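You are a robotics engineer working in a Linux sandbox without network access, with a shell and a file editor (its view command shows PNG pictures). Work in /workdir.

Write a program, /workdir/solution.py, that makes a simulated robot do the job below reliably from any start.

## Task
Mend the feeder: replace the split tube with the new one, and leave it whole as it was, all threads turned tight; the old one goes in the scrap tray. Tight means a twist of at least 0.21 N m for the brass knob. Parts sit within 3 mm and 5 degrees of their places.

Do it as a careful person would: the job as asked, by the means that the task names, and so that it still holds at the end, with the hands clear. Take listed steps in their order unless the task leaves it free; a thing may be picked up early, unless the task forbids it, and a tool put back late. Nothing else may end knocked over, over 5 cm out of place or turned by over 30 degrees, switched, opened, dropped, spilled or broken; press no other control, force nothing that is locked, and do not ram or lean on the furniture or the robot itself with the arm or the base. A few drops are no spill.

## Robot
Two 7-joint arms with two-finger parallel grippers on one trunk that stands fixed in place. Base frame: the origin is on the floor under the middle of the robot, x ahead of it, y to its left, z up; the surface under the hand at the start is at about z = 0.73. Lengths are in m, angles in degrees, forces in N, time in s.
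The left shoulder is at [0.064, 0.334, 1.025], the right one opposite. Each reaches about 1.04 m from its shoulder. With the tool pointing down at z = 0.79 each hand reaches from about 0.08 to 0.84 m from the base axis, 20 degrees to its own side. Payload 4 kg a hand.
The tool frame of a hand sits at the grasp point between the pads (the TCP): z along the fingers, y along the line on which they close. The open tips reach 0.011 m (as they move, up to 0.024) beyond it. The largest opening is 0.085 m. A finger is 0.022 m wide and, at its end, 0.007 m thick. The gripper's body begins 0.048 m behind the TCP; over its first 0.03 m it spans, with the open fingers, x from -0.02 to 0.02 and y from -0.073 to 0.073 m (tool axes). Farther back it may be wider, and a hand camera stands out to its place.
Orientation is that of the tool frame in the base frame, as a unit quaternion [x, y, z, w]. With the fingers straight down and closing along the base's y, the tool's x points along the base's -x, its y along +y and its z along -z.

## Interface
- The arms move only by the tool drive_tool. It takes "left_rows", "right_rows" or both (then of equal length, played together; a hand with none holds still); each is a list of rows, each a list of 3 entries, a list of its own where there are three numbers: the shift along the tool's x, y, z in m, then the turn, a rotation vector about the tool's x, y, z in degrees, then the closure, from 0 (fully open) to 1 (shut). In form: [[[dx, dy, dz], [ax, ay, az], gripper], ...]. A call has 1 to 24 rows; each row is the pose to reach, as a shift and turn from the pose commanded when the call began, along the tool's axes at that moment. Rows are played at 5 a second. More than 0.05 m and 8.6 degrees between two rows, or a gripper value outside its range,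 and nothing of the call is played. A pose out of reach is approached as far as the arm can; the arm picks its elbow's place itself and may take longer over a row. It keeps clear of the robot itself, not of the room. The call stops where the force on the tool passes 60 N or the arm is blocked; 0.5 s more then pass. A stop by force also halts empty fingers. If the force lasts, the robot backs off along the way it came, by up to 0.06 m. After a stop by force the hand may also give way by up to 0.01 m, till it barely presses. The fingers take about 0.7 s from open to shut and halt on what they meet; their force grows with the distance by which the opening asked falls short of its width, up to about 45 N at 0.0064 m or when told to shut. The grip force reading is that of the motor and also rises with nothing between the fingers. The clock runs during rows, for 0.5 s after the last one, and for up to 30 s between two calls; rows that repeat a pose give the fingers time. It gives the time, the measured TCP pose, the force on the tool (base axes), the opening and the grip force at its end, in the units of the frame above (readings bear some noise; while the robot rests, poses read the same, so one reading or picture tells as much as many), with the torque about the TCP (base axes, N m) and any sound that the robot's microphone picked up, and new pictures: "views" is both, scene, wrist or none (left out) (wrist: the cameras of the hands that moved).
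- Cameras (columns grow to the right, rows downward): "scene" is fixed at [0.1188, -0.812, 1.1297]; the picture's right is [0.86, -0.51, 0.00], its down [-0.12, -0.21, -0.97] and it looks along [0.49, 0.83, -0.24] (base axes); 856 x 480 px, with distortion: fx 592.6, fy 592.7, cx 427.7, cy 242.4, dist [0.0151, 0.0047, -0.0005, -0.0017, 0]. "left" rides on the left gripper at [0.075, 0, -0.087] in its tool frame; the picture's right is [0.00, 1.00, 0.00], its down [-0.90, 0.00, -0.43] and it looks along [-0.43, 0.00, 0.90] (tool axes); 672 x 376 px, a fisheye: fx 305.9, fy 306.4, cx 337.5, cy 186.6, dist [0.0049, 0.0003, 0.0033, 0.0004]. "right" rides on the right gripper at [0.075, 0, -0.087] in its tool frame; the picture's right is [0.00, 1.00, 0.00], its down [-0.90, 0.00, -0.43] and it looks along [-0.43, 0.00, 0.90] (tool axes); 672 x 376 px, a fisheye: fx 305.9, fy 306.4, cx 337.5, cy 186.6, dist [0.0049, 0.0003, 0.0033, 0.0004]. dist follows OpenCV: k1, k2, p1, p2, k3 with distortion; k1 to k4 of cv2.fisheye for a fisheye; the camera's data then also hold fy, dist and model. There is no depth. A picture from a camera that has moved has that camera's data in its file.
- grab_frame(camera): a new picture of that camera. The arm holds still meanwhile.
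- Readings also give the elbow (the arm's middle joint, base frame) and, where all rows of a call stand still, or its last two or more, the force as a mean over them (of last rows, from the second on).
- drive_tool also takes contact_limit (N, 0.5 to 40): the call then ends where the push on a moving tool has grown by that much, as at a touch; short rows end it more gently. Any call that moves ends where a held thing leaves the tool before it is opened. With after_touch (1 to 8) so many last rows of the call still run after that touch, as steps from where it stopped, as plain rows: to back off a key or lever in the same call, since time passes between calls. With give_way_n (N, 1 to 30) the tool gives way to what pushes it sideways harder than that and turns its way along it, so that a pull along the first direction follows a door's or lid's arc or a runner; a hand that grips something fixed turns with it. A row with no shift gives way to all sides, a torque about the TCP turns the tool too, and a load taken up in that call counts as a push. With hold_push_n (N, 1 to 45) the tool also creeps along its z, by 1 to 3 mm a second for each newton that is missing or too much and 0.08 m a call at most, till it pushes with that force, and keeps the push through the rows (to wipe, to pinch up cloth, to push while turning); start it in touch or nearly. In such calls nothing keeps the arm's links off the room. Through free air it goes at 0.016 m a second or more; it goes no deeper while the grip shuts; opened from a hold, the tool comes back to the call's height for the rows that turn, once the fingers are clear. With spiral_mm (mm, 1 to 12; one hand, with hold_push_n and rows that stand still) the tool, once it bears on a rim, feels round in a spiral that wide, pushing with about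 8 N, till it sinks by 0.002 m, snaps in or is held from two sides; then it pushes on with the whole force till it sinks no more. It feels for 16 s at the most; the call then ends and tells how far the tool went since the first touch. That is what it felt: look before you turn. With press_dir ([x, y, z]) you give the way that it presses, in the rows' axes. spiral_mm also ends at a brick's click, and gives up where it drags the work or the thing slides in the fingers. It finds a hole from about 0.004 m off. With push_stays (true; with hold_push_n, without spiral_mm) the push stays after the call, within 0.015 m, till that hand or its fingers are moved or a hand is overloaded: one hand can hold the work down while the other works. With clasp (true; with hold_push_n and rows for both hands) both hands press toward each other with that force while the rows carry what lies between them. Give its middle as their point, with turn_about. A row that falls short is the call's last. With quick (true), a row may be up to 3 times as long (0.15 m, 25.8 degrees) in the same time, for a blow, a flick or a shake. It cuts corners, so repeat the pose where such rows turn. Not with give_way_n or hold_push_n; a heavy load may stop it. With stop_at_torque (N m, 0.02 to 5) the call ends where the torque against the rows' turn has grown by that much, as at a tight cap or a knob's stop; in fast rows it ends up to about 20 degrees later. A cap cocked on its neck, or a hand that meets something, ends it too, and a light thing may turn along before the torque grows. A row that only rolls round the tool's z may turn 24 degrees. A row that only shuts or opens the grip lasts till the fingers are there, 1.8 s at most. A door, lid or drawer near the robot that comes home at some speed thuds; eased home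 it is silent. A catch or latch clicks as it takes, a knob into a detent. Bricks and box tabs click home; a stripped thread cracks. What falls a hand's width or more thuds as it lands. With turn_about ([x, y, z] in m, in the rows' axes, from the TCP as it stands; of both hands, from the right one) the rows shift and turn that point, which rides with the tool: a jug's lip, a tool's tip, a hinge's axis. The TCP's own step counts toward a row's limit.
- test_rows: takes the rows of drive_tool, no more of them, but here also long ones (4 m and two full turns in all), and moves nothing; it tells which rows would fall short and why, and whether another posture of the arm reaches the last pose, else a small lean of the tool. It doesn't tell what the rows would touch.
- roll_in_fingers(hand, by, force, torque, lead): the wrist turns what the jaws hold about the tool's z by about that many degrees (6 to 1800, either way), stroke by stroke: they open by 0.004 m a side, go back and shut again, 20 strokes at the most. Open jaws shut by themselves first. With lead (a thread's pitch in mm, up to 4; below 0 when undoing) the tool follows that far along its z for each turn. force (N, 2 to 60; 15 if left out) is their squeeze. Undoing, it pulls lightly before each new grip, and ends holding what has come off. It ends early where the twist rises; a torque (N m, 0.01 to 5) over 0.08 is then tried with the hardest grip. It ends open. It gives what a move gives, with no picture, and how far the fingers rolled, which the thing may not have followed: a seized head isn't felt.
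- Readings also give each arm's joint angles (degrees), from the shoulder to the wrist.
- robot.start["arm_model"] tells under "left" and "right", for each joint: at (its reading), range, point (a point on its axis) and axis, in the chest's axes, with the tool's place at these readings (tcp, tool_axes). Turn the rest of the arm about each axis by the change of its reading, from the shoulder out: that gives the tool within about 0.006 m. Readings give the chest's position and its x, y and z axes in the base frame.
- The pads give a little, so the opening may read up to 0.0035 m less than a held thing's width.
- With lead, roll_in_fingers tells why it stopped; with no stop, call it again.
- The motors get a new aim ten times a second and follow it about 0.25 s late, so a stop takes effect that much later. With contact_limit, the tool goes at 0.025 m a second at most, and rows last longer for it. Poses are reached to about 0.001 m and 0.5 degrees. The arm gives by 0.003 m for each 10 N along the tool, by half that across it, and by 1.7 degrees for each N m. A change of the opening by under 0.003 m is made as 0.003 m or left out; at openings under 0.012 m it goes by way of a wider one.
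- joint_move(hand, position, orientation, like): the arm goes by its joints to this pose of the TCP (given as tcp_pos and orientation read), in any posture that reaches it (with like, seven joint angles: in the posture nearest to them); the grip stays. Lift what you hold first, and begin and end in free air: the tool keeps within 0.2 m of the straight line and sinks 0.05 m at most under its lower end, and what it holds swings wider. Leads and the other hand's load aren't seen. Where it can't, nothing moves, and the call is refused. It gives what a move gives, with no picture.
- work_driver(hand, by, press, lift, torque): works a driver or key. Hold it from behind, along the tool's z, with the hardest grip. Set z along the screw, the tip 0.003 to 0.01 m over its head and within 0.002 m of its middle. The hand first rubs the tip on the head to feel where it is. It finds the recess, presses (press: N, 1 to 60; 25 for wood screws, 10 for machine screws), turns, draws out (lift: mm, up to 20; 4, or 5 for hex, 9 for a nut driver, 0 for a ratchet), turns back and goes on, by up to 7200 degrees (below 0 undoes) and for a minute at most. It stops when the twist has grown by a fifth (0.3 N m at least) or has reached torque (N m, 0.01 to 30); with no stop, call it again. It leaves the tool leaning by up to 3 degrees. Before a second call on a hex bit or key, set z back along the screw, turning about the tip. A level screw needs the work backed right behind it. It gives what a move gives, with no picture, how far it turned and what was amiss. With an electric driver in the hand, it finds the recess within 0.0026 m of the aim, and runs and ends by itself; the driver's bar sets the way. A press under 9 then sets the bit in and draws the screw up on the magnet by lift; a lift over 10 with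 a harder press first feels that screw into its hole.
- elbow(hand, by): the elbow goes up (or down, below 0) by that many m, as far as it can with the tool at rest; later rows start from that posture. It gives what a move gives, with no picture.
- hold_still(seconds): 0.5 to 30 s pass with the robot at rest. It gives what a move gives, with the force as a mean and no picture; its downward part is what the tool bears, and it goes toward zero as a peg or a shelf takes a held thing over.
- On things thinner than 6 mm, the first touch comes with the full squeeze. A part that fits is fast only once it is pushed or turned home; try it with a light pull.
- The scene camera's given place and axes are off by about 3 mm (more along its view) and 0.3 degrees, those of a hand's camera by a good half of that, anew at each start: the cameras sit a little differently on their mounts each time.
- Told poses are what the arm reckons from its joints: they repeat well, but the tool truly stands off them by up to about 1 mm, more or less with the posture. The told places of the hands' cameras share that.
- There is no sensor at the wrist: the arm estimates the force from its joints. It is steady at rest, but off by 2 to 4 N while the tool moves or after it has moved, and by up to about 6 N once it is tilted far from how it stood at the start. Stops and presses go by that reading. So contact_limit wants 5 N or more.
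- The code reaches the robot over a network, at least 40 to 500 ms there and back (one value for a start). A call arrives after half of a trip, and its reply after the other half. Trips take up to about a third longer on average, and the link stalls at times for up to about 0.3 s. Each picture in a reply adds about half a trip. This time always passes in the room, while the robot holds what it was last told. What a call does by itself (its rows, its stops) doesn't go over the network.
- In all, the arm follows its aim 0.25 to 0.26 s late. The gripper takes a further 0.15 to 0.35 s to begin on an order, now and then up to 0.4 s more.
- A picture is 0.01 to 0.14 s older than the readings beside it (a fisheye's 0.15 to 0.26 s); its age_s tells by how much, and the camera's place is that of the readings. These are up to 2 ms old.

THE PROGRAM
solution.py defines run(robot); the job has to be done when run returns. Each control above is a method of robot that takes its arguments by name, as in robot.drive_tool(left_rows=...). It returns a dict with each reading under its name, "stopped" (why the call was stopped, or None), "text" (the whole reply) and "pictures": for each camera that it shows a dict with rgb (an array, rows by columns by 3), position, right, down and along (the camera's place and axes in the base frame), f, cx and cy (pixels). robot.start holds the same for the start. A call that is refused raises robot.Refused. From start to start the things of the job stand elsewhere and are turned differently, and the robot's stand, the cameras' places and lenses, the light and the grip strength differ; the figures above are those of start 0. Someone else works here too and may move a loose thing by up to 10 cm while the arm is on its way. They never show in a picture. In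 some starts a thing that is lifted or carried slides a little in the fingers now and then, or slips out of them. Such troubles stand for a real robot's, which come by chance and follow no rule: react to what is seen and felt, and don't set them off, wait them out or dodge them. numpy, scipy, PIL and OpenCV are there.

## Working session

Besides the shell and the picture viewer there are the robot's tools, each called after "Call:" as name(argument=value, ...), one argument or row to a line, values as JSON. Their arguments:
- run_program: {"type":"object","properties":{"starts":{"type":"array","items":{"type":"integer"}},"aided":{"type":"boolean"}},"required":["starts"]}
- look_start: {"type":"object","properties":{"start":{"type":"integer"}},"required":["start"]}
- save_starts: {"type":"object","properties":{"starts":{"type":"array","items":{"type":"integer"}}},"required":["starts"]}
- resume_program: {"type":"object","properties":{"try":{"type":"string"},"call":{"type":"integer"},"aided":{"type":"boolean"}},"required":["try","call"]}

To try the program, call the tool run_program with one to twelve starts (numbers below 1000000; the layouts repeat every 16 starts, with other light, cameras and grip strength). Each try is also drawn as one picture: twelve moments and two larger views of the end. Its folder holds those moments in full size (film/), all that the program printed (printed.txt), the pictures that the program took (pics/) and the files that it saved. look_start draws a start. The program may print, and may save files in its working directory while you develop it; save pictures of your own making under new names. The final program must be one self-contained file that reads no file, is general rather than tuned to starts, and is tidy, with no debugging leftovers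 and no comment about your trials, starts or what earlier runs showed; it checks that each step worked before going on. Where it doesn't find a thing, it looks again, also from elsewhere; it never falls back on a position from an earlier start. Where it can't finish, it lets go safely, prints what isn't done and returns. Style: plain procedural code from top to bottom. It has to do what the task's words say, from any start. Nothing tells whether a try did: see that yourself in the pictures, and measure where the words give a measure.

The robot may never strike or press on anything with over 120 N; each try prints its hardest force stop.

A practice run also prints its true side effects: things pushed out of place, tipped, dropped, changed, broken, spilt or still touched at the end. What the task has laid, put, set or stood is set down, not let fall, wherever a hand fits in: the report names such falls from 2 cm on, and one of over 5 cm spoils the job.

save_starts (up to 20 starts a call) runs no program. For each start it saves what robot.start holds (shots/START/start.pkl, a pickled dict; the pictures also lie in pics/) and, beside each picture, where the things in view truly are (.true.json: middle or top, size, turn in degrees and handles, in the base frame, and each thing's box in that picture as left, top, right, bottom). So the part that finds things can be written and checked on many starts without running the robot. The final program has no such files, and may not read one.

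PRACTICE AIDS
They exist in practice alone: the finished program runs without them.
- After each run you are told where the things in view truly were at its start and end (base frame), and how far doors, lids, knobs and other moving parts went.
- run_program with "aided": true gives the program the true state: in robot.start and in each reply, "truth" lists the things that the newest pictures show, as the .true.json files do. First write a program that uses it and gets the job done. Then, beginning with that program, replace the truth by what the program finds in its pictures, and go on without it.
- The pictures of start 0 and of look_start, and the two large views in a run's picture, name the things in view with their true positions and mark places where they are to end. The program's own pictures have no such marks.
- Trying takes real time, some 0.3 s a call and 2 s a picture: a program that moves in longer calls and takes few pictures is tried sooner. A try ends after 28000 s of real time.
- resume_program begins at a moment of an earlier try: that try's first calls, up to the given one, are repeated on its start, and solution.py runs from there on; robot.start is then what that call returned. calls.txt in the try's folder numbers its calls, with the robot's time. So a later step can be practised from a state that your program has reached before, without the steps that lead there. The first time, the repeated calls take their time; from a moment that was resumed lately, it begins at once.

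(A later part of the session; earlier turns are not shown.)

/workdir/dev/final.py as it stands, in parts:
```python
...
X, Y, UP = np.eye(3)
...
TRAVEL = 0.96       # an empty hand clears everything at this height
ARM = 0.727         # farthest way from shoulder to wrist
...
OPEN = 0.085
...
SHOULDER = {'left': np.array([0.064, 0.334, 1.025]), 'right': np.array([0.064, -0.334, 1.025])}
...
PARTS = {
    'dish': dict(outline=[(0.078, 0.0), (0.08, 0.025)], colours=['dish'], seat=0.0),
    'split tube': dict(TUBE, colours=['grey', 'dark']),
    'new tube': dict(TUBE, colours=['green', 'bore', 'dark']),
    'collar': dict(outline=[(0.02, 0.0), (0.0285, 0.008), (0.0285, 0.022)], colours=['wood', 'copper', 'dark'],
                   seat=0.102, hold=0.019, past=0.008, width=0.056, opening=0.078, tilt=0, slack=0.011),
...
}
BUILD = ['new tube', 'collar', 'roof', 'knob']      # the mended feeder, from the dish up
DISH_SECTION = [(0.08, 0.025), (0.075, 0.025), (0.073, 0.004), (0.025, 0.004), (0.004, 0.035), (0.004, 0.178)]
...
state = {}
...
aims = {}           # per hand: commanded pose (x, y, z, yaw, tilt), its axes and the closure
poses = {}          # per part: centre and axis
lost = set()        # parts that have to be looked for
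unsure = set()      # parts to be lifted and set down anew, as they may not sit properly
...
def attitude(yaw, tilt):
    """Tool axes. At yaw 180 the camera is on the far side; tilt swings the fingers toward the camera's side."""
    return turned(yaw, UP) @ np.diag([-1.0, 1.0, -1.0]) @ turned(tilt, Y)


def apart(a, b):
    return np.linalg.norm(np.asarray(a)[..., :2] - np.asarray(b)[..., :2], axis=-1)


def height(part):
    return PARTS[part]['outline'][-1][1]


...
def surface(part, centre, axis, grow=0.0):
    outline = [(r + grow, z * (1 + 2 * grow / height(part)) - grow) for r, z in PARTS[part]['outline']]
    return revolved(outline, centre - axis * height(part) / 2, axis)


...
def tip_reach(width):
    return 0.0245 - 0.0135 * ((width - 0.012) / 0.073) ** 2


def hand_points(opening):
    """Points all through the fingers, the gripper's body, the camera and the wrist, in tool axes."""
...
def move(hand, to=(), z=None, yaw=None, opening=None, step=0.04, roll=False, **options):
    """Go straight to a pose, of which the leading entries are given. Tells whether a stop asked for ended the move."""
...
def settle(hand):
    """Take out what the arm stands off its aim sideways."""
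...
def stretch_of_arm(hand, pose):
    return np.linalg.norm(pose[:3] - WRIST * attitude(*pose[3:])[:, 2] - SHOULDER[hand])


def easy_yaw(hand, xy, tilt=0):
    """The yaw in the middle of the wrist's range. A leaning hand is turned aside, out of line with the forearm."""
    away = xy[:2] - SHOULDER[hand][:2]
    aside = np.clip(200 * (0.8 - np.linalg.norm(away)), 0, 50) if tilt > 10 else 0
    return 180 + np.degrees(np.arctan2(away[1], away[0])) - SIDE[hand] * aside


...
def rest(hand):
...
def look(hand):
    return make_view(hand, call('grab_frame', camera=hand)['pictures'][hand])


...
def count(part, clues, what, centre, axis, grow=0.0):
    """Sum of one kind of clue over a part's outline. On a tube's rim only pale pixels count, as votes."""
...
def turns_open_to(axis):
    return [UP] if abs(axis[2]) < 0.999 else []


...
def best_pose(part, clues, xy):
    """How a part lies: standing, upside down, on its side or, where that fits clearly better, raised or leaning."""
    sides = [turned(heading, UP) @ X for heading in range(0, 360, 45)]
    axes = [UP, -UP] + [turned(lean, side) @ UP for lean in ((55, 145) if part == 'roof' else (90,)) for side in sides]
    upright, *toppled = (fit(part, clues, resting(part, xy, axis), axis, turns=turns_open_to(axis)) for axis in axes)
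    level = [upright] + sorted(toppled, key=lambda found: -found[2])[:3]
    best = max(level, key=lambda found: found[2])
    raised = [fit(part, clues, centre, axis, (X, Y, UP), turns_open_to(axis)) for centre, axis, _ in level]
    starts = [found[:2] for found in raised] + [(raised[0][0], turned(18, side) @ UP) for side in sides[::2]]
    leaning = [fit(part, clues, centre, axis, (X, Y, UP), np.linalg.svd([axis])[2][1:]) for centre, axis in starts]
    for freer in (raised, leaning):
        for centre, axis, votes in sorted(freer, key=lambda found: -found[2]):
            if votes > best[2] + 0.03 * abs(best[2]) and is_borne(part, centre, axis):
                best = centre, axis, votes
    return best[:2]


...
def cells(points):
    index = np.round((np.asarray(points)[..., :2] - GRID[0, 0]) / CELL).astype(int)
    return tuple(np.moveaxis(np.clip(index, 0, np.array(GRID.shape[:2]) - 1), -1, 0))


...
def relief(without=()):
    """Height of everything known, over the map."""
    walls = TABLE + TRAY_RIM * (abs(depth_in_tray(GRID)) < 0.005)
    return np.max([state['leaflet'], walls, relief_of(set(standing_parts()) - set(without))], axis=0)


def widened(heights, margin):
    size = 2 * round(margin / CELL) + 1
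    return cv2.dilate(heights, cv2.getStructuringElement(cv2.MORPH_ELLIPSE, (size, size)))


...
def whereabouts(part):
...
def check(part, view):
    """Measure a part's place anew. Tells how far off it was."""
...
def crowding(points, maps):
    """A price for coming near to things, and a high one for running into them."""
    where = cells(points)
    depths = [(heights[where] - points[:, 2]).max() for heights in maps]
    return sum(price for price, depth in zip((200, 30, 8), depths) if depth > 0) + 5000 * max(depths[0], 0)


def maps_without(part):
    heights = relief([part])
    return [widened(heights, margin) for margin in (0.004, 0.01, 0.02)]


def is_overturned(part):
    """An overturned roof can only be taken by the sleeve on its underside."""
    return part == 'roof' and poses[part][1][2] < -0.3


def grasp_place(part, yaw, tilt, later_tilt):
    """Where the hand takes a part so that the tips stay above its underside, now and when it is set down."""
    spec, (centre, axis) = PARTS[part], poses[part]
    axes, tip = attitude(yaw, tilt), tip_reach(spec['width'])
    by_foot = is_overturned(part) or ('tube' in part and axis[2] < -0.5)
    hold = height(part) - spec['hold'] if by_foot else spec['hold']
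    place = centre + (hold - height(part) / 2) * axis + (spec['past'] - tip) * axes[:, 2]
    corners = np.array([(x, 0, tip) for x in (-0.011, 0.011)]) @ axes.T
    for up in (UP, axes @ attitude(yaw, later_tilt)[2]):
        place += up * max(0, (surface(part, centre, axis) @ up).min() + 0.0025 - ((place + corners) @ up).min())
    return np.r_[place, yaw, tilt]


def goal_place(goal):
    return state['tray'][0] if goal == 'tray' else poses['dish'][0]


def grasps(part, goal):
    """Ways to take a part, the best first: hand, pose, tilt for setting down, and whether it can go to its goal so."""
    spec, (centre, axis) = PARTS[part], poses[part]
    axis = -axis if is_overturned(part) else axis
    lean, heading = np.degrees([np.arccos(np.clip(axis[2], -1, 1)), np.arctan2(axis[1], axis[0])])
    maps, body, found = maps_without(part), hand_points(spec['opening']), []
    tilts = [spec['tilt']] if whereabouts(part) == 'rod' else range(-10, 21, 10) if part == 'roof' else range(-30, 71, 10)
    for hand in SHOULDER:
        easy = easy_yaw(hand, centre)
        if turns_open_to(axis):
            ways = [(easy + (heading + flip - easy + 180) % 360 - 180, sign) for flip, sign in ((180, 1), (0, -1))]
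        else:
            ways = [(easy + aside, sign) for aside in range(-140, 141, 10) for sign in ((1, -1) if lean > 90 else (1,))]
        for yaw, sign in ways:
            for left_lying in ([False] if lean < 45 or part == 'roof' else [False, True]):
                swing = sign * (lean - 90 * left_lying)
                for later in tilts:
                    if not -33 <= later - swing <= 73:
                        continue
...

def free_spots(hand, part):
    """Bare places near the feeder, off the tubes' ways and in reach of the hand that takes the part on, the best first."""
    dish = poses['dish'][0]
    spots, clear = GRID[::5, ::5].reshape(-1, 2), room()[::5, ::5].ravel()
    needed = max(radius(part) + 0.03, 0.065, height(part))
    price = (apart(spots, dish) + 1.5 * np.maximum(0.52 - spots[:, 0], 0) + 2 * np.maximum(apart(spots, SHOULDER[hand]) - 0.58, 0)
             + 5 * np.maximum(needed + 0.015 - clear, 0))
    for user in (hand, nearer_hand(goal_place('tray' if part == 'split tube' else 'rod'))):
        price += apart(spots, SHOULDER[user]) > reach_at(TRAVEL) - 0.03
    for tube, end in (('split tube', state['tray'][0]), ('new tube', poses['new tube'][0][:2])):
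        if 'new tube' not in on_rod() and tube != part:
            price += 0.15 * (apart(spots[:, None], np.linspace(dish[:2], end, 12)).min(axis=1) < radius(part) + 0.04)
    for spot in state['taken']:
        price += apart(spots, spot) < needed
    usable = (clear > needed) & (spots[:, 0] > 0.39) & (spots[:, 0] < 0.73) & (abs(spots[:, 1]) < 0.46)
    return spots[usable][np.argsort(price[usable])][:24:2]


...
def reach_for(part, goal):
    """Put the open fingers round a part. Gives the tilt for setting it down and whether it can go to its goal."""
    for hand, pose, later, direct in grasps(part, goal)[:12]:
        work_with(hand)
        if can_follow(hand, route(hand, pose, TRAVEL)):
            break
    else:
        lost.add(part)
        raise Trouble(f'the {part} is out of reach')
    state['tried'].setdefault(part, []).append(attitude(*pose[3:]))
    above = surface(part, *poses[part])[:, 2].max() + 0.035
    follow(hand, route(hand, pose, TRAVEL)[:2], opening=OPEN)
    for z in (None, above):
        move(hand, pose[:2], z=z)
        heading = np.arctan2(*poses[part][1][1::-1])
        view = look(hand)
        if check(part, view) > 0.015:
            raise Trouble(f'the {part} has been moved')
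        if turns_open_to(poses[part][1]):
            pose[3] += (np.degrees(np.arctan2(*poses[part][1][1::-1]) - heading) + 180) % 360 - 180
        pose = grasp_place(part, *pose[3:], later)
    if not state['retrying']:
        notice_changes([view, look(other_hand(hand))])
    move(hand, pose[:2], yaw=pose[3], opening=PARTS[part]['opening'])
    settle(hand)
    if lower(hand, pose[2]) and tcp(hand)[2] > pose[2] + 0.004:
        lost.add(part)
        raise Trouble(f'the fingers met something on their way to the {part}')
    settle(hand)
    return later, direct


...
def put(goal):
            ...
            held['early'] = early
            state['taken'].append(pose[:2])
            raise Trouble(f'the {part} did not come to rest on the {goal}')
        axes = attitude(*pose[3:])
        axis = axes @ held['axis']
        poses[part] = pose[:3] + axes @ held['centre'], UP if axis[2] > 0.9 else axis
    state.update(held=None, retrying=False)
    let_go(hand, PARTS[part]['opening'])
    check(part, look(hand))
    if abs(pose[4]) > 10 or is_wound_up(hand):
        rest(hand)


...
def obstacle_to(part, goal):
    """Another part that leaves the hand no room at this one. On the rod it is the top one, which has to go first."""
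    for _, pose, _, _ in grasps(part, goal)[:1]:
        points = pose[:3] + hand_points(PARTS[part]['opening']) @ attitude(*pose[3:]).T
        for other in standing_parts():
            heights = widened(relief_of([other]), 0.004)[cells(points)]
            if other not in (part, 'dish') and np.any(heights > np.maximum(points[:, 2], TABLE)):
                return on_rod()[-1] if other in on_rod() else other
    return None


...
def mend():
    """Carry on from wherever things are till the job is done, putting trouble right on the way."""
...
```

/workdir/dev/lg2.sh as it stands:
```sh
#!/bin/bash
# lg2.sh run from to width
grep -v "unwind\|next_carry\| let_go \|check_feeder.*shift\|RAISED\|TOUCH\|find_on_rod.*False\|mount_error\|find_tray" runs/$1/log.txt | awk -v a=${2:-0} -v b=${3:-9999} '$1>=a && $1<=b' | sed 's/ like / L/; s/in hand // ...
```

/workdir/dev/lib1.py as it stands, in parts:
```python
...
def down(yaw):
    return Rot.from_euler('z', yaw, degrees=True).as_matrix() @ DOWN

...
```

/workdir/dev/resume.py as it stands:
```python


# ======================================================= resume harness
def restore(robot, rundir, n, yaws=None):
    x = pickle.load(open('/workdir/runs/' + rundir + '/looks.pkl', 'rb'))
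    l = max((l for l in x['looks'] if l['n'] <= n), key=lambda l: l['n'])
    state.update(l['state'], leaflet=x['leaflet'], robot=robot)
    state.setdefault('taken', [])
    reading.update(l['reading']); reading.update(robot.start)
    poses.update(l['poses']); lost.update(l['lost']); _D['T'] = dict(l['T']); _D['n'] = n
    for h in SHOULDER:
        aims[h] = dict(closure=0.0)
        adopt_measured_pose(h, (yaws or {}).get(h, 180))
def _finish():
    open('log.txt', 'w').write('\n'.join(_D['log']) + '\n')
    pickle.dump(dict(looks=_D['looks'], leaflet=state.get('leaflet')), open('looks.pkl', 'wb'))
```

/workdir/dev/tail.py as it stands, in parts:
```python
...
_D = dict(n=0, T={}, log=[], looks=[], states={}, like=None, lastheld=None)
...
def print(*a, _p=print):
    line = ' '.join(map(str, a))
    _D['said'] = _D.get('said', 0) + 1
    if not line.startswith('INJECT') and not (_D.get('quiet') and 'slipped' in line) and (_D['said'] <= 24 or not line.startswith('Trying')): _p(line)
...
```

```bash
cd /workdir && n=$(grep -m1 "recover.*met something" runs/063_start311/log.txt | awk '{print $1}'); grep INJECT runs/063_start311/log.txt; bash dev/lg2.sh 063_start311 $((n-60)) $((n+70)) 180 | head -50
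```

```text
221  357.0 INJECT collar [0.642, -0.279, 0.863]
293  444.6 INJECT roof [0.511, 0.018, 0.977]
332  502.4 INJECT roof [0.531, -0.075, 0.975]
369  552.0 INJECT roof [0.523, 0.02, 0.824]
409  611.9 INJECT roof [0.516, 0.024, 0.95]
472  697.9 INJECT knob [0.542, -0.299, 0.951]
476  705.4 recover the knob slipped out of the fingers 
482  710.5 examine knob [0.476, -0.204]
490  721.1   sighting knob 0.674 [0.477, -0.206, 0.745] [0.067, -0.998, 0.0] err [-3.3, -3.5, 0.8] tilt 117
490  721.1 find knob [0.477, -0.206, 0.745] [0.067, -0.998, 0.0] err [-3.3, -3.5, 0.8] tilt 117 astray 
495  727.5 check roof shift 0.2 L0.96 err [-0.3, 1.1, 0.0] tilt 0 rod 
497  728.7 check roof shift 0.3 L0.961 err [-0.6, 1.1, 0.0] tilt 0 rod 
506  739.4 pick roof table True right [0.547, -0.14, 0.919, 201.851, 0.0] later 0 err [-0.1, -0.8, 0.2] tilt 0 [43.7, 38.7, 39.3, 82.8, -25.5, 67.4, 20.6] 
516  754.2 check roof shift 2.3 L0.972 err [-0.2, 1.9, 0.0] tilt 0 table 
520  758.8 check knob shift 1.3 L0.819 err [-3.3, -4.8, 0.8] tilt 118 astray 
522  760.7 check knob shift 0.7 L0.815 err [-3.0, -4.2, 0.8] tilt 118 astray 
534  777.9 recover the fingers met something on their way to the knob 
540  783.9 examine knob [0.476, -0.204]
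548  794.3   sighting knob 0.793 [0.475, -0.201, 0.745] [-0.459, 0.888, 0.0] err [-5.1, 1.7, 0.8] tilt 118
548  794.3 find knob [0.475, -0.201, 0.745] [-0.459, 0.888, 0.0] err [-5.1, 1.7, 0.8] tilt 118 astray 
549  794.3   ! test_rows ['right hand would fall short: row 16, 17, 18, 19, 20, 21, 22, 23, 24 (row 16: joint 6, 7 at its end; short by 0.002 m and 19.0 d'] [0.476, -0.205, 0.947]
556  809.7 check knob shift 1.7 L0.8 err [-6.7, 1.4, 0.8] tilt 118 astray 
558  811.7 check knob shift 0.7 L0.804 err [-6.1, 1.8, 0.8] tilt 118 astray 
565  821.4 MOVED feeder dish [0.548, -0.142, 0.819] [0.537, -0.145, 0.819] 0
565  821.4 MOVED new tube [0.548, -0.14, 0.79] [0.539, -0.145, 0.79] 0
565  821.4 MOVED wooden collar [0.548, -0.141, 0.843] [0.538, -0.145, 0.843] 0
565  821.4 MOVED brass knob [0.48, -0.203, 0.744] [0.481, -0.224, 0.744] 118
569  827.8 recover the fingers did not close on the knob 
577  839.4 examine knob [0.476, -0.224]
585  849.9   sighting knob 0.816 [0.48, -0.223, 0.744] [0.453, -0.795, -0.405] err [-1.2, 0.9, -0.3] tilt 118
585  849.9 find knob [0.48, -0.223, 0.744] [0.453, -0.795, -0.405] err [-1.2, 0.9, -0.3] tilt 118 astray 
586  849.9   ! test_rows ['right hand would fall short: row 16, 17, 18, 19, 20, 21, 22, 23, 24 (row 16: joint 6, 7 at its end; short by 0.001 m and 17.0 d'] [0.478, -0.223, 0.894]
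587  849.9   ! test_rows ['right hand would fall short: row 16, 17, 18, 19, 20, 21, 22, 23, 24 (row 16: joint 6, 7 at its end; short by 0.001 m and 21.0 d'] [0.478, -0.223, 0.894]
592  855.1 check knob shift 0.9 L0.765 err [-0.3, 0.5, -0.3] tilt 118 astray 
594  857.1 check knob shift 1.5 L0.775 err [0.4, 1.9, -0.3] tilt 118 astray 
595  858.9   ! ['stops so far: 1, the hardest at 63 N', 'stopped in row 1 (right hand): the force on the tool passed its limit at 63 N (the readings are from after the stop)'] [0.4
596  859.8   ! ['stops so far: 1, the hardest at 63 N'] [0.494, -0.21, 0.831]
597  861.8   ! ['stops so far: 1, the hardest at 63 N'] [0.497, -0.206, 0.959]
598  863.2   ! ['stops so far: 1, the hardest at 63 N'] [0.497, -0.206, 0.959]
599  864.3   ! ['stops so far: 1, the hardest at 63 N'] [0.498, -0.204, 0.999]
600  866.6   ! ['stops so far: 1, the hardest at 63 N'] [0.556, -0.375, 1.152]
601  867.5   ! ['stops so far: 1, the hardest at 63 N'] [0.549, -0.379, 1.149]
601  867.5 recover stopped in row 1 (right hand): the force on the tool passed its limit at 63 N (the readings are from after the stop); the commanded pose is now the measured one 
603  871.3   ! ['stops so far: 1, the hardest at 63 N'] [0.483, -0.224, 0.96]
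604  872.2   ! ['stops so far: 1, the hardest at 63 N'] [0.484, -0.225, 0.96]
```

```bash
cd /workdir && grep "INJECT\|MOVED" runs/063_start307/log.txt | cut -c1-140 | head -24; n=$(grep -m1 "MOVED feeder scrap\|MOVED scrap" runs/063_start307/log.txt | awk '{print $1}'); bash dev/lg2.sh 063_start307 $((n-45)) $((n+25)) 200
```

```text
 84  180.7 MOVED brass knob [0.654, 0.027, 0.917] [0.654, 0.027, 0.921] 1
 89  187.6 INJECT knob [0.595, 0.123, 0.951]
147  260.8 INJECT collar [0.533, 0.006, 0.8]
180  311.1 INJECT split tube [0.694, 0.142, 0.93]
232  399.6 INJECT collar [0.534, 0.009, 0.801]
288  475.6 INJECT collar [0.536, 0.011, 0.844]
326  531.6 INJECT knob [0.53, 0.352, 0.804]
488  768.7 MOVED scrap tray [0.733, 0.248, 0.747] [0.737, 0.249, 0.747] 0
489  770.4 MOVED split tube [0.797, 0.118, 0.757] [0.807, 0.123, 0.762] 89
489  770.4 MOVED scrap tray [0.737, 0.249, 0.747] [0.786, 0.261, 0.747] 0
492  773.1 MOVED scrap tray [0.786, 0.261, 0.747] [0.78, 0.26, 0.794] 8
493  776.4 MOVED scrap tray [0.78, 0.26, 0.794] [0.609, 0.221, 0.808] 7
494  780.2 MOVED scrap tray [0.609, 0.221, 0.808] [0.607, 0.222, 0.771] 13
495  781.4 MOVED split tube [0.741, 0.264, 0.763] [0.746, 0.264, 0.758] 90
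495  781.4 MOVED scrap tray [0.607, 0.222, 0.771] [0.605, 0.227, 0.769] 20
444  718.0   sighting split tube 0.68 [0.79, 0.123, 0.758] [0.849, -0.529, 0.0] err [-2.7, 0.7, 1.0] tilt 90
444  718.0 find split tube [0.79, 0.123, 0.758] [0.849, -0.529, 0.0] err [-2.7, 0.7, 1.0] tilt 90 astray cpu 15.8
445  718.0   ! test_rows ['left hand would fall short: row 10, 11, 12, 13, 14, 15, 16, 17, 18, 19, 20, 21, 22, 23, 24 (row 10: joint 4 at its end; short b'] [0.715, 0.158, 0.871]
446  718.0   ! test_rows ['left hand would fall short: row 10, 11, 12, 13, 14 (row 10: joint 4 at its end; short by 0.009 m and 5.0 degrees; another postu'] [0.715, 0.158, 0.871]
447  718.0   ! test_rows ['left hand would fall short: row 10, 11 (row 10: joint 4 at its end; short by 0.006 m and 3.0 degrees; another posture of the ar'] [0.715, 0.158, 0.871]
448  718.0   ! test_rows ['left hand would fall short: row 9, 10, 11, 12, 13, 14, 15, 16, 17, 18, 19, 20, 21, 22, 23, 24 (row 9: joint 4 at its end; short'] [0.715, 0.158, 0.871]
456  731.6 recover the split tube is not where it should be 
461  736.8 examine split tube [0.808, 0.1]
469  748.2   sighting split tube 0.642 [0.791, 0.123, 0.758] [-0.855, 0.519, 0.0] err [-2.3, 0.6, 1.0] tilt 90
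469  748.2 find split tube [0.791, 0.123, 0.758] [-0.855, 0.519, 0.0] err [-2.3, 0.6, 1.0] tilt 90 astray cpu 3.2
470  748.2   ! test_rows ['left hand would fall short: row 10, 11, 12, 13, 14, 15, 16, 17, 18, 19, 20, 21, 22, 23, 24 (row 10: joint 4 at its end; short b'] [0.707, 0.132, 0.87]
471  748.2   ! test_rows ['left hand would fall short: row 10, 11, 12, 13, 14, 15, 16 (row 10: joint 4 at its end; short by 0.007 m and 26.0 degrees; anot'] [0.707, 0.132, 0.87]
472  748.2   ! test_rows ['left hand would fall short: row 10, 11, 12, 13, 14, 15, 16, 17, 18 (row 10: joint 4 at its end; short by 0.003 m and 6.0 degree'] [0.707, 0.132, 0.87]
473  748.2   ! test_rows ['left hand would fall short: row 10, 11, 12, 13, 14, 15, 16, 17, 18, 19, 20, 21, 22, 23, 24 (row 10: joint 4 at its end; short b'] [0.707, 0.132, 0.87]
474  748.2   ! test_rows ['left hand would fall short: row 10, 11, 12, 13, 14, 15, 16 (row 10: joint 4 at its end; short by 0.007 m and 26.0 degrees; anot'] [0.707, 0.132, 0.87]
479  756.4 check split tube shift 3.1 L0.673 err [0.8, 0.5, 1.0] tilt 90 astray 
481  758.3 check split tube shift 1.2 L0.772 err [-0.3, 0.1, 1.0] tilt 90 astray 
488  768.7 MOVED scrap tray [0.733, 0.248, 0.747] [0.737, 0.249, 0.747] 0
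489  770.4 MOVED split tube [0.797, 0.118, 0.757] [0.807, 0.123, 0.762] 89
489  770.4 MOVED scrap tray [0.737, 0.249, 0.747] [0.786, 0.261, 0.747] 0
490  771.8 pick split tube tray True left [0.777, 0.144, 0.782, 150.054, 12.8] later 10 err [-12.4, -2.5, 2.0] tilt 89 [0.8, 70.9, -40.0, 44.7, 38.1, 61.2, 1.5] 
492  773.1 MOVED scrap tray [0.786, 0.261, 0.747] [0.78, 0.26, 0.794] 8
493  776.4 MOVED scrap tray [0.78, 0.26, 0.794] [0.609, 0.221, 0.808] 7
494  780.2 MOVED scrap tray [0.609, 0.221, 0.808] [0.607, 0.222, 0.771] 13
495  781.4 MOVED split tube [0.741, 0.264, 0.763] [0.746, 0.264, 0.758] 90
495  781.4 MOVED scrap tray [0.607, 0.222, 0.771] [0.605, 0.227, 0.769] 20
501  787.4 recover the split tube is not where it should be 
506  793.7 examine split tube [0.76, 0.292]
507  796.9   ! ['left hand out of reach, approached as far as the arm can: row 6 (row 6: joint 4 at its end; short by 0.013 m and 1.0 degrees)'] [0.726, 0.298, 1.045]
508  799.6 examine split tube [0.16, 0.348]
```

View /workdir/runs/063_start307/film.png

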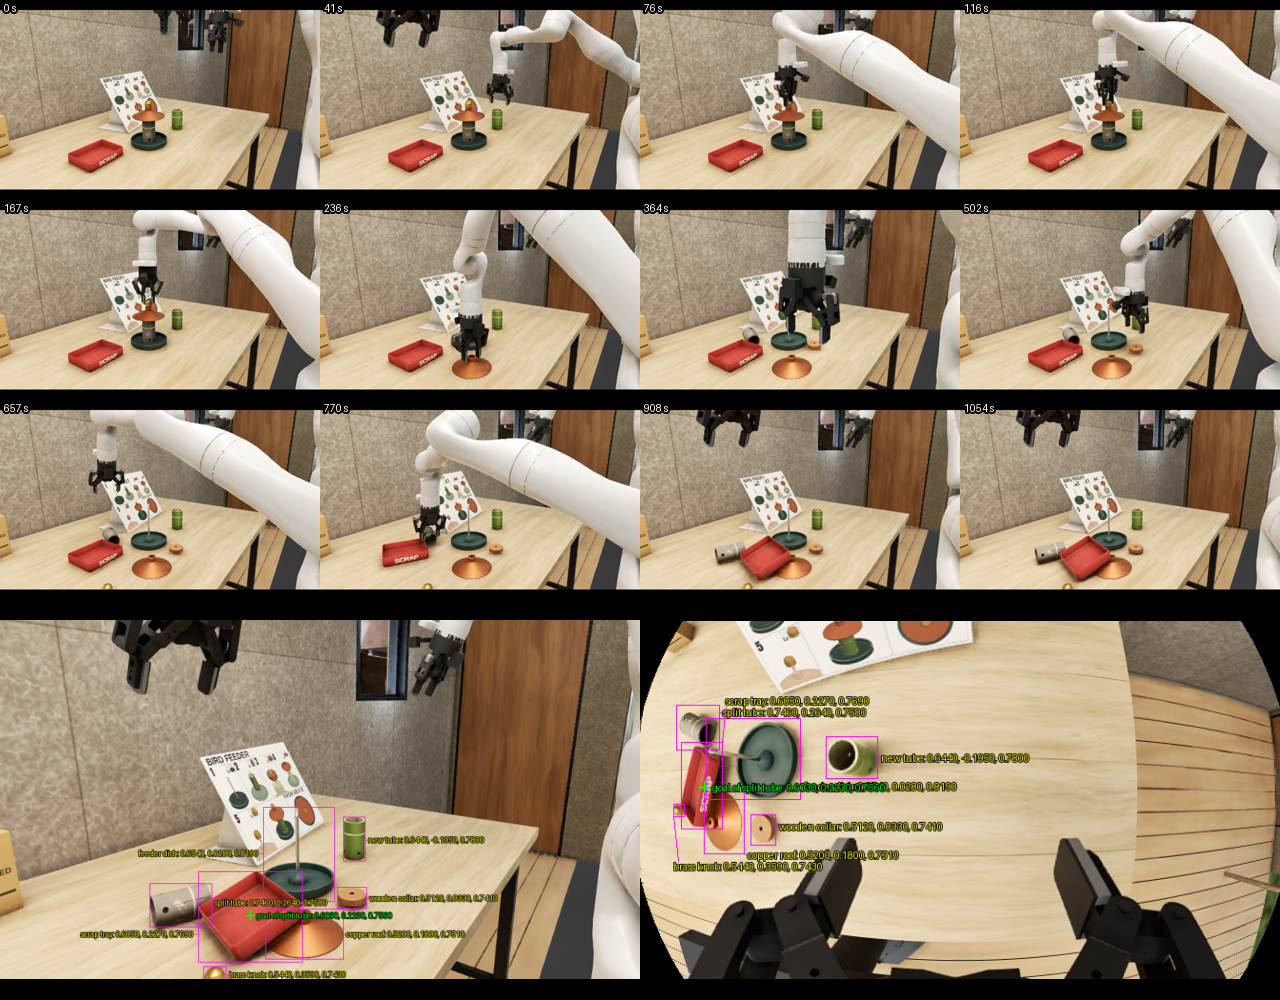

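```bash
cd /workdir && python - <<'EOF'
s = open('dev/final.py').read()
def rep(a, b, n=1):
    global s
    assert s.count(a) == n, (a, s.count(a))
    s = s.replace(a, b)

a = s.index("def is_overturned(part):"); b = s.index("def free_spots(")
s = s[:a] + '''def is_overturned(part):
    """An overturned roof can only be taken by the sleeve on its underside."""
    return part == 'roof' and poses[part][1][2] < -0.3


def grasp_place(part, yaw, tilt, later_tilt, hold=None):
    """Where the hand takes a part so that the tips stay above its underside, now and when it is set down."""
    spec, (centre, axis) = PARTS[part], poses[part]
    axes, tip = attitude(yaw, tilt), tip_reach(spec['width'])
    place = centre + ((hold or spec['hold']) - height(part) / 2) * axis + (spec['past'] - tip) * axes[:, 2]
    corners = np.array([(x, 0, tip) for x in (-0.011, 0.011)]) @ axes.T
    for up in (UP, axes @ attitude(yaw, later_tilt)[2]):
        place += up * max(0, (surface(part, centre, axis) @ up).min() + 0.0025 - ((place + corners) @ up).min())
    return np.r_[place, yaw, tilt]


def goal_place(goal):
    return state['tray'][0] if goal == 'tray' else poses['dish'][0]


def holds(part, easy):
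    """How the fingers can lie on a part: yaw, swing of the hand before setting down, hold, and whether it is left lying."""
    axis, hold = poses[part][1], PARTS[part]['hold']
    if is_overturned(part) or ('tube' in part and axis[2] < -0.5):
        hold = height(part) - hold
    axis = -axis if is_overturned(part) else axis
    lean, heading = np.degrees([np.arccos(np.clip(axis[2], -1, 1)), np.arctan2(axis[1], axis[0])])
    if turns_open_to(axis):
        ways = [(easy + (heading + flip - easy + 180) % 360 - 180, sign) for flip, sign in ((180, 1), (0, -1))]
    else:
        ways = [(easy + aside, sign) for aside in range(-140, 141, 10) for sign in ((1, -1) if lean > 90 else (1,))]
    for yaw, sign in ways:
        yield yaw, sign * lean, hold, False
        if lean > 45 and part != 'roof':
            for along in (0.015, 0.05, 0.085) if 'tube' in part and lean < 120 else [hold]:
                yield yaw, sign * (lean - 90), along, True
        if 45 < lean < 135 and part == 'knob':      # it is as long as it is wide, so its ends will do too
            yield yaw - 90 * np.sign(yaw - easy), 0, height(part) / 2, True


def grip_points(part):
    """The hand round a part, with the fingers open and shut."""
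    return np.vstack([hand_points(PARTS[part][gap]) for gap in ('opening', 'width')])


def grasps(part, goal):
    """Ways to take a part, the best first: hand, pose, tilt for setting down, hold, and whether it can go to its goal so."""
    spec, centre = PARTS[part], poses[part][0]
    maps, body, found = maps_without(part), grip_points(part), []
    tilts = [spec['tilt']] if whereabouts(part) == 'rod' else range(-10, 21, 10) if part == 'roof' else range(-30, 71, 10)
    for hand in SHOULDER:
        for yaw, swing, hold, left_lying in holds(part, easy_yaw(hand, centre)):
            for later in tilts:
                if not -33 <= later - swing <= 73:
                    continue
                pose = grasp_place(part, yaw, later - swing, later, hold)
                if stretch_of_arm(hand, np.r_[pose[:2], TRAVEL, pose[3:]]) > ARM:
                    continue
                arrival = np.r_[goal_place(goal)[:2], TRAVEL, easy_yaw(hand, goal_place(goal), later), later]
                if goal == 'rod':
                    direct = later == spec['tilt'] and not left_lying and stretch_of_arm(hand, arrival) < ARM
                else:
                    direct = stretch_of_arm(hand, arrival) < ARM if goal == 'tray' else not left_lying
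                price = (40 * (not direct) + 60 * (left_lying and not direct) + 2 * (hand != state['hand'])
                         + 0.1 * abs(yaw - easy_yaw(hand, centre, pose[4])) + 0.01 * (pose[4] - 15) ** 2 + 0.01 * (later - 15) ** 2
                         + 0.5 * abs(later - (0 if left_lying else spec['tilt'])) * (abs(swing) < 45)
                         + 60 * max(apart(centre, SHOULDER[hand]), apart(arrival, SHOULDER[hand]))
                         + 100 * abs(hold - height(part) / 2) * left_lying
                         + crowding(pose[:3] + body @ attitude(*pose[3:]).T, maps)
                         + 30 * sum(np.trace(axes.T @ attitude(*pose[3:])) > 2.5 for axes in state['tried'].get(part, [])))
                found.append((price, hand, pose, later, hold, direct))
    return [way[1:] for way in sorted(found, key=lambda way: way[0])]


def clear_height(pose):
    """How low the open hand can come over a pose without touching anything known."""
    points = pose[:3] * [1, 1, 0] + hand_points(OPEN) @ attitude(*pose[3:]).T
    return (widened(relief(), 0.008)[cells(points)] - points[:, 2]).max() + 0.005


''' + s[b:]
rep("for hand, pose, later, direct in grasps(part, goal)[:12]:", "for hand, pose, later, hold, direct in grasps(part, goal)[:20]:")
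rep("""    for z in (None, above):
        move(hand, pose[:2], z=z)
""", """    for z in (aims[hand]['pose'][2], above):
        move(hand, np.r_[pose[:2], max(z, clear_height(pose)), pose[3:]])
""")
rep("        pose = grasp_place(part, *pose[3:], later)\n", "        pose = grasp_place(part, *pose[3:], later, hold)\n")
rep("""    move(hand, pose[:2], yaw=pose[3], opening=PARTS[part]['opening'])
    settle(hand)
    if lower""", """    move(hand, np.r_[pose[:2], max(above, clear_height(pose)), pose[3:]], opening=PARTS[part]['opening'])
    settle(hand)
    if lower""")
rep("""    for _, pose, _, _ in grasps(part, goal)[:1]:
        points = pose[:3] + hand_points(PARTS[part]['opening']) @ attitude(*pose[3:]).T
""", """    for _, pose, *_ in grasps(part, goal)[:1]:
        points = pose[:3] + hand_points(PARTS[part]['opening']) @ attitude(*pose[3:]).T
""")
open('dev/final.py', 'w').write(s)
EOF
cat > dev/tn.py <<'EOF'


# ======================================================= resume a dev-build try after a drop
def run(robot):
    try:
        restore(robot, RUN, N)
        state.update(held=None, retrying=True)
        lost.add(LOSE); unsure.add(LOSE)
        for h in SHOULDER: rest(h)
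        mend()
        print('done', _D['n'])
    except Exception:
        print(traceback.format_exc()[-600:])
    finally:
        _finish()
EOF
(cat dev/final.py dev/tail.py dev/resume.py dev/tn.py; echo "RUN, N, LOSE = '063_start304', 317, 'new tube'") > solution.py; sed -n 311,319p runs/063_start304/calls.txt | tr '\n' ';'; sed -n 472,480p runs/063_start311/calls.txt | tr '\n' ';'; grep -n "recover the knob slipped\|find knob\|next_carry" runs/063_start307/log.txt | cut -c1-100 | sed -n 8,20p
```

```text
311 514.6 s drive_tool;312 518.3 s hold_still;313 519.7 s drive_tool;314 520.5 s drive_tool;315 522.0 s drive_tool;316 524.3 s drive_tool;317 524.5 s grab_frame;318 525.8 s drive_tool;319 527.9 s drive_tool;472 697.9 s drive_tool;473 701.5 s hold_still;474 702.9 s drive_tool;475 703.8 s drive_tool;476 705.4 s drive_tool;477 706.9 s drive_tool;478 707.0 s grab_frame;479 708.2 s drive_tool;480 710.5 s drive_tool;82:249  425.2 next_carry ('collar', 'table') 
91:270  450.8 next_carry ('collar', 'table') 
102:307  506.0 next_carry ('knob', 'table') 
109:333  555.1 recover the knob slipped out of the fingers 
113:346  570.4 find knob [0.543, 0.359, 0.74] [0.0, 0.0, 1.0] err [-1.1, 0.4, -2.5] tilt 0 table 
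114:346  570.4 next_carry ('split tube', 'tray') 
124:368  601.2 next_carry ('split tube', 'tray') 
132:377  615.4 next_carry ('split tube', 'tray') 
141:397  638.2 next_carry ('split tube', 'tray') 
149:406  653.2 next_carry ('split tube', 'tray') 
162:444  718.0 next_carry ('split tube', 'tray') 
175:469  748.2 next_carry ('split tube', 'tray') 
```

Call:
resume_program(
  try="063_start304",
  call=317,
  aided=true,
)

```text
start 304: the program ran to its end; ended at 1093 s after 369 calls; force stops 0; side effects: none; picture: runs/064_start304/film.png
truly, at the start (base frame, m): feeder dish middle [0.581, -0.167, 0.819], turned -157.0 degrees; new tube middle [0.538, -0.373, 0.78], turned 92.0 degrees; copper roof middle [0.581, -0.167, 0.875], turned -157.0 degrees; brass knob middle [0.581, -0.167, 0.909], turned -157.0 degrees; split tube middle [0.581, -0.167, 0.79], turned -157.0 degrees; feeder scrap top [0.63, 0.2, 0.734], turned -90.0 degrees
truly, at the end (base frame, m): feeder dish middle [0.581, -0.167, 0.819], turned -157.0 degrees; new tube middle [0.582, -0.166, 0.79], turned -113.0 degrees; copper roof middle [0.582, -0.166, 0.875], turned -139.0 degrees; brass knob middle [0.581, -0.167, 0.909], turned -166.0 degrees; split tube middle [0.638, 0.203, 0.784], turned -149.0 degrees; feeder scrap top [0.63, 0.2, 0.734], turned -90.0 degrees
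Trying again: the knob is not tight yet
The knob holds a twist of 0.38 N m.
done 686
```

```bash
cd /workdir && bash dev/lg2.sh 064_start304 0 420 170 | head -14; (cat dev/final.py dev/tail.py dev/resume.py dev/tn.py; echo "RUN, N, LOSE = '063_start311', 478, 'knob'") > solution.py
```

```text
326  536.6 examine new tube [0.544, -0.22]
334  547.2   sighting new tube 0.713 [0.54, -0.206, 0.777] [-0.073, 0.997, -0.0] err [0.2, 1.9, 0.5] tilt 102
334  547.2 find new tube [0.54, -0.206, 0.777] [-0.073, 0.997, -0.0] err [0.2, 1.9, 0.5] tilt 102 astray cpu 3.7
335  547.2   ! test_rows ['right hand would fall short: row 16, 17, 18, 19, 20, 21, 22, 23, 24 (row 16: joint 6, 7 at its end; short by 0.002 m and 44.0 d'] [0.544, -0.22
336  547.2   ! test_rows ['right hand would fall short: row 16, 17, 18, 19, 20, 21, 22, 23, 24 (row 16: joint 6, 7 at its end; short by 0.002 m and 44.0 d'] [0.544, -0.22
341  554.0 check new tube shift 6.6 L0.84 err [1.4, -4.5, 0.5] tilt 102 astray 
343  555.9 check new tube shift 1.2 L0.827 err [2.4, -5.3, 0.5] tilt 102 astray 
349  566.2 pick new tube table False right [0.544, -0.248, 0.79, 93.341, 0.0] later 0 err [6.3, -0.9, -0.6] tilt 102 [48.4, 64.2, 73.8, 98.2, -65.7, 71.7, -44.4] 
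359  584.3 check new tube shift 5.1 L0.855 err [1.0, 0.7, 0.0] tilt 90 astray 
363  588.3 check new tube shift 2.5 L0.776 err [-0.8, -1.0, 0.0] tilt 90 astray 
365  590.1 check new tube shift 1.7 L0.833 err [-2.1, -1.9, 0.0] tilt 90 astray 
371  599.8 pick new tube table True right [0.488, -0.43, 0.77, 223.998, 60.0] later -30 err [-0.9, 0.1, -3.8] tilt 90 [-68.6, 63.8, -24.2, 118.3, -74.1, 39.3, 173.5] 
381  615.7 check new tube shift 0.9 L0.85 err [0.4, 0.6, 0.0] tilt 0 table 
389  625.6 check new tube shift 0.5 L0.822 err [-0.1, 0.8, 0.0] tilt 0 table 
```

Call:
resume_program(
  try="063_start311",
  call=478,
  aided=true,
)

```text
start 311: the program ran to its end; ended at 1400 s after 461 calls; force stops 0; side effects: feeder knob was dropped, not set down; feeder roof was dropped, not set down; picture: runs/065_start311/film.png
truly, at the start (base frame, m): feeder dish middle [0.548, -0.142, 0.819], turned -151.0 degrees; new tube middle [0.729, -0.215, 0.78], turned -132.0 degrees; wooden collar middle [0.548, -0.142, 0.843], turned -151.0 degrees; copper roof middle [0.548, -0.142, 0.875], turned -151.0 degrees; brass knob middle [0.548, -0.142, 0.909], turned -151.0 degrees; split tube middle [0.548, -0.142, 0.79], turned -151.0 degrees; feeder scrap top [0.68, 0.2, 0.734], turned -90.0 degrees
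truly, at the end (base frame, m): feeder dish middle [0.542, -0.147, 0.819], turned -152.0 degrees; new tube middle [0.542, -0.146, 0.79], turned -91.0 degrees; copper roof middle [0.541, -0.147, 0.875], turned -137.0 degrees; brass knob middle [0.542, -0.147, 0.909], turned 71.0 degrees; split tube middle [0.683, 0.205, 0.784], turned -132.0 degrees; feeder scrap top [0.68, 0.2, 0.734], turned -90.0 degrees
Trying again: the knob is stuck
Trying again: the knob is not where it should be
Trying again: the knob is not where it should be
The knob holds a twist of 0.30 N m.
done 939
```

```bash
cd /workdir && bash dev/lg2.sh 065_start311 0 700 170 | head -36; bash dev/lg2.sh 063_start307 346 410 170; (cat dev/final.py dev/tail.py dev/resume.py dev/tn.py; echo "RUN, N, LOSE = '063_start307', 346, 'split tube'") > solution.py
```

```text
487  717.4 examine knob [0.476, -0.204]
495  727.8   sighting knob 0.68 [0.475, -0.202, 0.745] [-0.425, 0.905, 0.0] err [-4.6, 1.0, 0.8] tilt 117
495  727.8 find knob [0.475, -0.202, 0.745] [-0.425, 0.905, 0.0] err [-4.6, 1.0, 0.8] tilt 117 astray 
500  734.5 check roof shift 0.2 L0.954 err [-0.5, 0.8, 0.0] tilt 0 rod 
502  735.8 check roof shift 0.4 L0.953 err [-0.4, 1.2, 0.0] tilt 0 rod 
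509  745.3 pick roof table True right [0.548, -0.14, 0.918, 201.851, 0.0] later 0 err [-0.1, -0.8, -0.4] tilt 0 [43.5, 38.7, 38.8, 82.5, -24.8, 67.5, 20.3] 
519  760.1 check roof shift 0.8 L0.972 err [-0.9, 1.8, 0.0] tilt 0 table 
523  765.3 check knob shift 2.8 L0.791 err [-7.0, 2.4, 0.8] tilt 118 astray 
525  767.1 check knob shift 0.6 L0.822 err [-7.2, 1.9, 0.8] tilt 118 astray 
533  783.5 MOVED feeder dish [0.548, -0.142, 0.819] [0.542, -0.148, 0.819] 0
533  783.5 MOVED new tube [0.548, -0.141, 0.79] [0.542, -0.146, 0.79] 0
533  783.5 MOVED wooden collar [0.547, -0.142, 0.843] [0.541, -0.147, 0.843] 0
539  791.9 recover the knob is stuck 
545  799.0 examine knob [0.468, -0.212]
553  809.8   sighting knob 0.791 [0.469, -0.21, 0.745] [-0.664, 0.747, 0.0] err [-6.0, 1.5, 0.8] tilt 118
553  809.8 find knob [0.469, -0.21, 0.745] [-0.664, 0.747, 0.0] err [-6.0, 1.5, 0.8] tilt 118 astray 
558  817.0 check knob shift 0.9 L0.81 err [-5.1, 1.5, 0.8] tilt 118 astray 
560  819.0 check knob shift 1.6 L0.736 err [-3.6, 2.2, 0.8] tilt 118 astray 
569  830.0 pick knob table False right [0.467, -0.212, 0.772, 218.352, 20.0] later 20 err [-0.1, -0.7, -0.7] tilt 119 [30.8, 38.4, 30.4, 129.9, -96.8, 28.4, 121.9] 
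580  848.0 check knob shift 2.3 L0.815 err [-4.9, -1.3, 0.8] tilt 118 astray 
586  857.6 check knob shift 1.3 L0.825 err [-3.6, -1.7, 0.8] tilt 118 astray 
588  860.0 check knob shift 1.1 L0.848 err [-4.6, -2.3, 0.8] tilt 118 astray 
595  868.5 MOVED brass knob [0.523, 0.02, 0.744] [0.527, 0.018, 0.745] 97
596  870.0 pick knob table True right [0.504, 0.015, 0.768, 191.779, 60.0] later -30 err [-4.5, -1.5, -7.5] tilt 97 [35.7, 66.3, -30.0, 123.2, 135.5, 82.8, -163.0] 
602  880.2 MOVED brass knob [0.501, 0.02, 0.745] [0.505, 0.01, 0.745] 104
603  881.6 MOVED brass knob [0.505, 0.01, 0.745] [0.507, 0.005, 0.745] 86
606  885.1 check knob shift 17.4 L0.788 err [-0.1, -1.0, -1.5] tilt 86 table 
615  901.5 check roof shift 0.3 L0.97 err [-1.0, 1.5, 0.0] tilt 0 table 
617  903.4 check roof shift 0.4 L0.956 err [-0.7, 1.2, 0.0] tilt 0 table 
624  911.9 pick roof rod True right [0.62, -0.32, 0.794, 181.523, 0.0] later 0 err [-0.3, -1.0, -0.4] tilt 0 [-2.0, 48.9, -5.0, 80.4, 4.6, 50.7, -2.6] 
632  924.3 push_over_rod roof dz -0.1 err [0.1, -0.7, 0.1] tilt 0 
636  928.2 check roof shift 0.4 L0.956 err [-0.1, 1.3, 0.0] tilt 0 rod 
640  931.8 check knob shift 1.3 L0.819 err [-1.2, -1.6, -1.5] tilt 86 table 
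642  933.6 check knob shift 1.4 L0.846 err [-1.4, -2.9, -1.5] tilt 86 table 
649  944.7 pick knob rod True right [0.506, 0.002, 0.769, 217.348, 0.0] later 0 err [-3.2, -0.7, 1.4] tilt 89 [29.9, 51.3, -11.9, 82.1, 12.5, 47.7, -8.5] 
658  971.5   ! ['the right tool went since the first touch: [-0.0018, -0.0003, -0.0002]'] [0.54, -0.147, 0.934]
346  570.4   sighting knob 0.79 [0.543, 0.359, 0.74] [0.0, 0.0, 1.0] err [-1.1, 0.4, -2.5] tilt 0
346  570.4 find knob [0.543, 0.359, 0.74] [0.0, 0.0, 1.0] err [-1.1, 0.4, -2.5] tilt 0 table 
354  579.0 recover the split tube is not where it should be 
360  588.8 examine split tube [0.816, 0.108]
368  601.2   sighting split tube 0.612 [0.791, 0.123, 0.758] [0.854, -0.521, 0.0] err [-2.2, 1.0, 1.0] tilt 90
368  601.2 find split tube [0.791, 0.123, 0.758] [0.854, -0.521, 0.0] err [-2.2, 1.0, 1.0] tilt 90 astray cpu 3.8
369  601.2   ! test_rows ['left hand would fall short: row 10, 11, 12, 13, 14 (row 10: joint 4 at its end; short by 0.009 m and 5.0 degrees; another postu'] [0.71, 0.142,
372  607.5   ! ['left hand out of reach, approached as far as the arm can: row 4 (row 4: joint 4 at its end; short by 0.012 m and 7.0 degrees)'] [0.735, 0.132, 0.957]
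376  610.9   ! ['left hand out of reach, approached as far as the arm can: row 1 (row 1: joint 4 at its end; short by 0.02 m and 0.0 degrees)'] [0.734, 0.133, 0.96]
377  615.4 recover the left hand fell short 
384  621.9 recover the split tube is not where it should be 
389  626.7 examine split tube [0.812, 0.1]
397  638.2   sighting split tube 0.669 [0.791, 0.123, 0.758] [0.851, -0.525, 0.0] err [-2.4, 1.0, 1.0] tilt 90
397  638.2 find split tube [0.791, 0.123, 0.758] [0.851, -0.525, 0.0] err [-2.4, 1.0, 1.0] tilt 90 astray cpu 3.3
398  638.2   ! test_rows ['left hand would fall short: row 10, 11, 12, 13, 14 (row 10: joint 4 at its end; short by 0.009 m and 5.0 degrees; another postu'] [0.707, 0.131
401  644.0   ! ['left hand out of reach, approached as far as the arm can: row 4 (row 4: joint 4 at its end; short by 0.012 m and 7.0 degrees)'] [0.732, 0.125, 0.959]
405  648.0   ! ['left hand out of reach, approached as far as the arm can: row 1 (row 1: joint 4 at its end; short by 0.021 m and 0.0 degrees)'] [0.732, 0.125, 0.96]
406  653.2 recover the left hand fell short 
```

```bash
cd /workdir && python - <<'EOF'
s = open('dev/final.py').read()
def rep(a, b, n=1):
    global s
    assert s.count(a) == n, (a, s.count(a))
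    s = s.replace(a, b)
rep("for lean in ((55, 145) if part == 'roof' else (90,)) for side in sides]", "for lean in TOPPLED.get(part, [90]) for side in sides]")
rep("""BUILD = [""", """TOPPLED = {'roof': [55, 145], 'knob': [90, 118]}    # degrees from upright at which these come to lie
BUILD = [""")
rep("""    check(part, look(hand))
    if abs(pose[4]) > 10""", """    if check(part, look(hand)) > 0.01:      # it may have fallen over
        lost.add(part)
    if abs(pose[4]) > 10""")
open('dev/final.py', 'w').write(s)
EOF
(cat dev/final.py dev/tail.py dev/resume.py dev/tn.py; echo "RUN, N, LOSE = '063_start311', 478, 'knob'") > solution.py
```

```text
(no output)
```

Call:
resume_program(
  try="063_start311",
  call=478,
  aided=true,
)

```text
start 311: the program ran to its end; ended at 3040 s after 2090 calls; force stops 0; side effects: feeder knob was dropped, not set down; feeder roof was dropped, not set down; picture: runs/066_start311/film.png
truly, at the start (base frame, m): feeder dish middle [0.548, -0.142, 0.819], turned -151.0 degrees; new tube middle [0.729, -0.215, 0.78], turned -132.0 degrees; wooden collar middle [0.548, -0.142, 0.843], turned -151.0 degrees; copper roof middle [0.548, -0.142, 0.875], turned -151.0 degrees; brass knob middle [0.548, -0.142, 0.909], turned -151.0 degrees; split tube middle [0.548, -0.142, 0.79], turned -151.0 degrees; feeder scrap top [0.68, 0.2, 0.734], turned -90.0 degrees
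truly, at the end (base frame, m): feeder dish middle [0.555, -0.165, 0.819], turned -172.0 degrees; new tube middle [0.442, -0.34, 0.78], turned -113.0 degrees; wooden collar middle [0.52, 0.018, 0.741], turned -131.0 degrees; copper roof middle [0.622, -0.321, 0.751], turned -156.0 degrees; brass knob middle [0.521, -0.439, 0.745], turned -143.0 degrees; split tube middle [0.683, 0.205, 0.784], turned -132.0 degrees; feeder scrap top [0.68, 0.2, 0.734], turned -90.0 degrees
Trying again: the fingers met something on their way to the knob
Trying again: the fingers met something on their way to the knob
Trying again: the fingers met something on their way to the knob
Trying again: the fingers met something on their way to the knob
Trying again: the fingers met something on their way to the knob
Trying again: the fingers met something on their way to the knob
Trying again: the fingers met something on their way to the knob
Trying again: the fingers met something on their way to the knob
Trying again: the fingers met something on their way to the knob
Trying again: the fingers met something on their way to the knob
Trying again: the fingers met something on their way to the knob
Trying again: the fingers met something on their way to the knob
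Trying again: the fingers met something on their way to the knob
Trying again: the fingers met something on their way to the knob
Trying again: the fingers met something on their way to the knob
Trying again: the fingers met something on their way to the knob
Trying again: the fingers met something on their way to the knob
Trying again: the fingers met something on their way to the knob
Trying again: the fingers met something on their way to the knob
Trying again: the knob is out of reach
Trying again: the fingers met something on their way to the knob
Trying again: the fingers met something on their way to the knob
Trying again: the fingers met something on their way to the knob
Trying again: the knob is out of reach
Traceback (most recent call last):
  File "solution.py", line 1511, in run
    mend()
    ~~~~^^
  File "solution.py", line 1374, in mend
    raise Unfinished('too many steps went wrong')
<run_path>.Unfinished: too many steps went wrong
```

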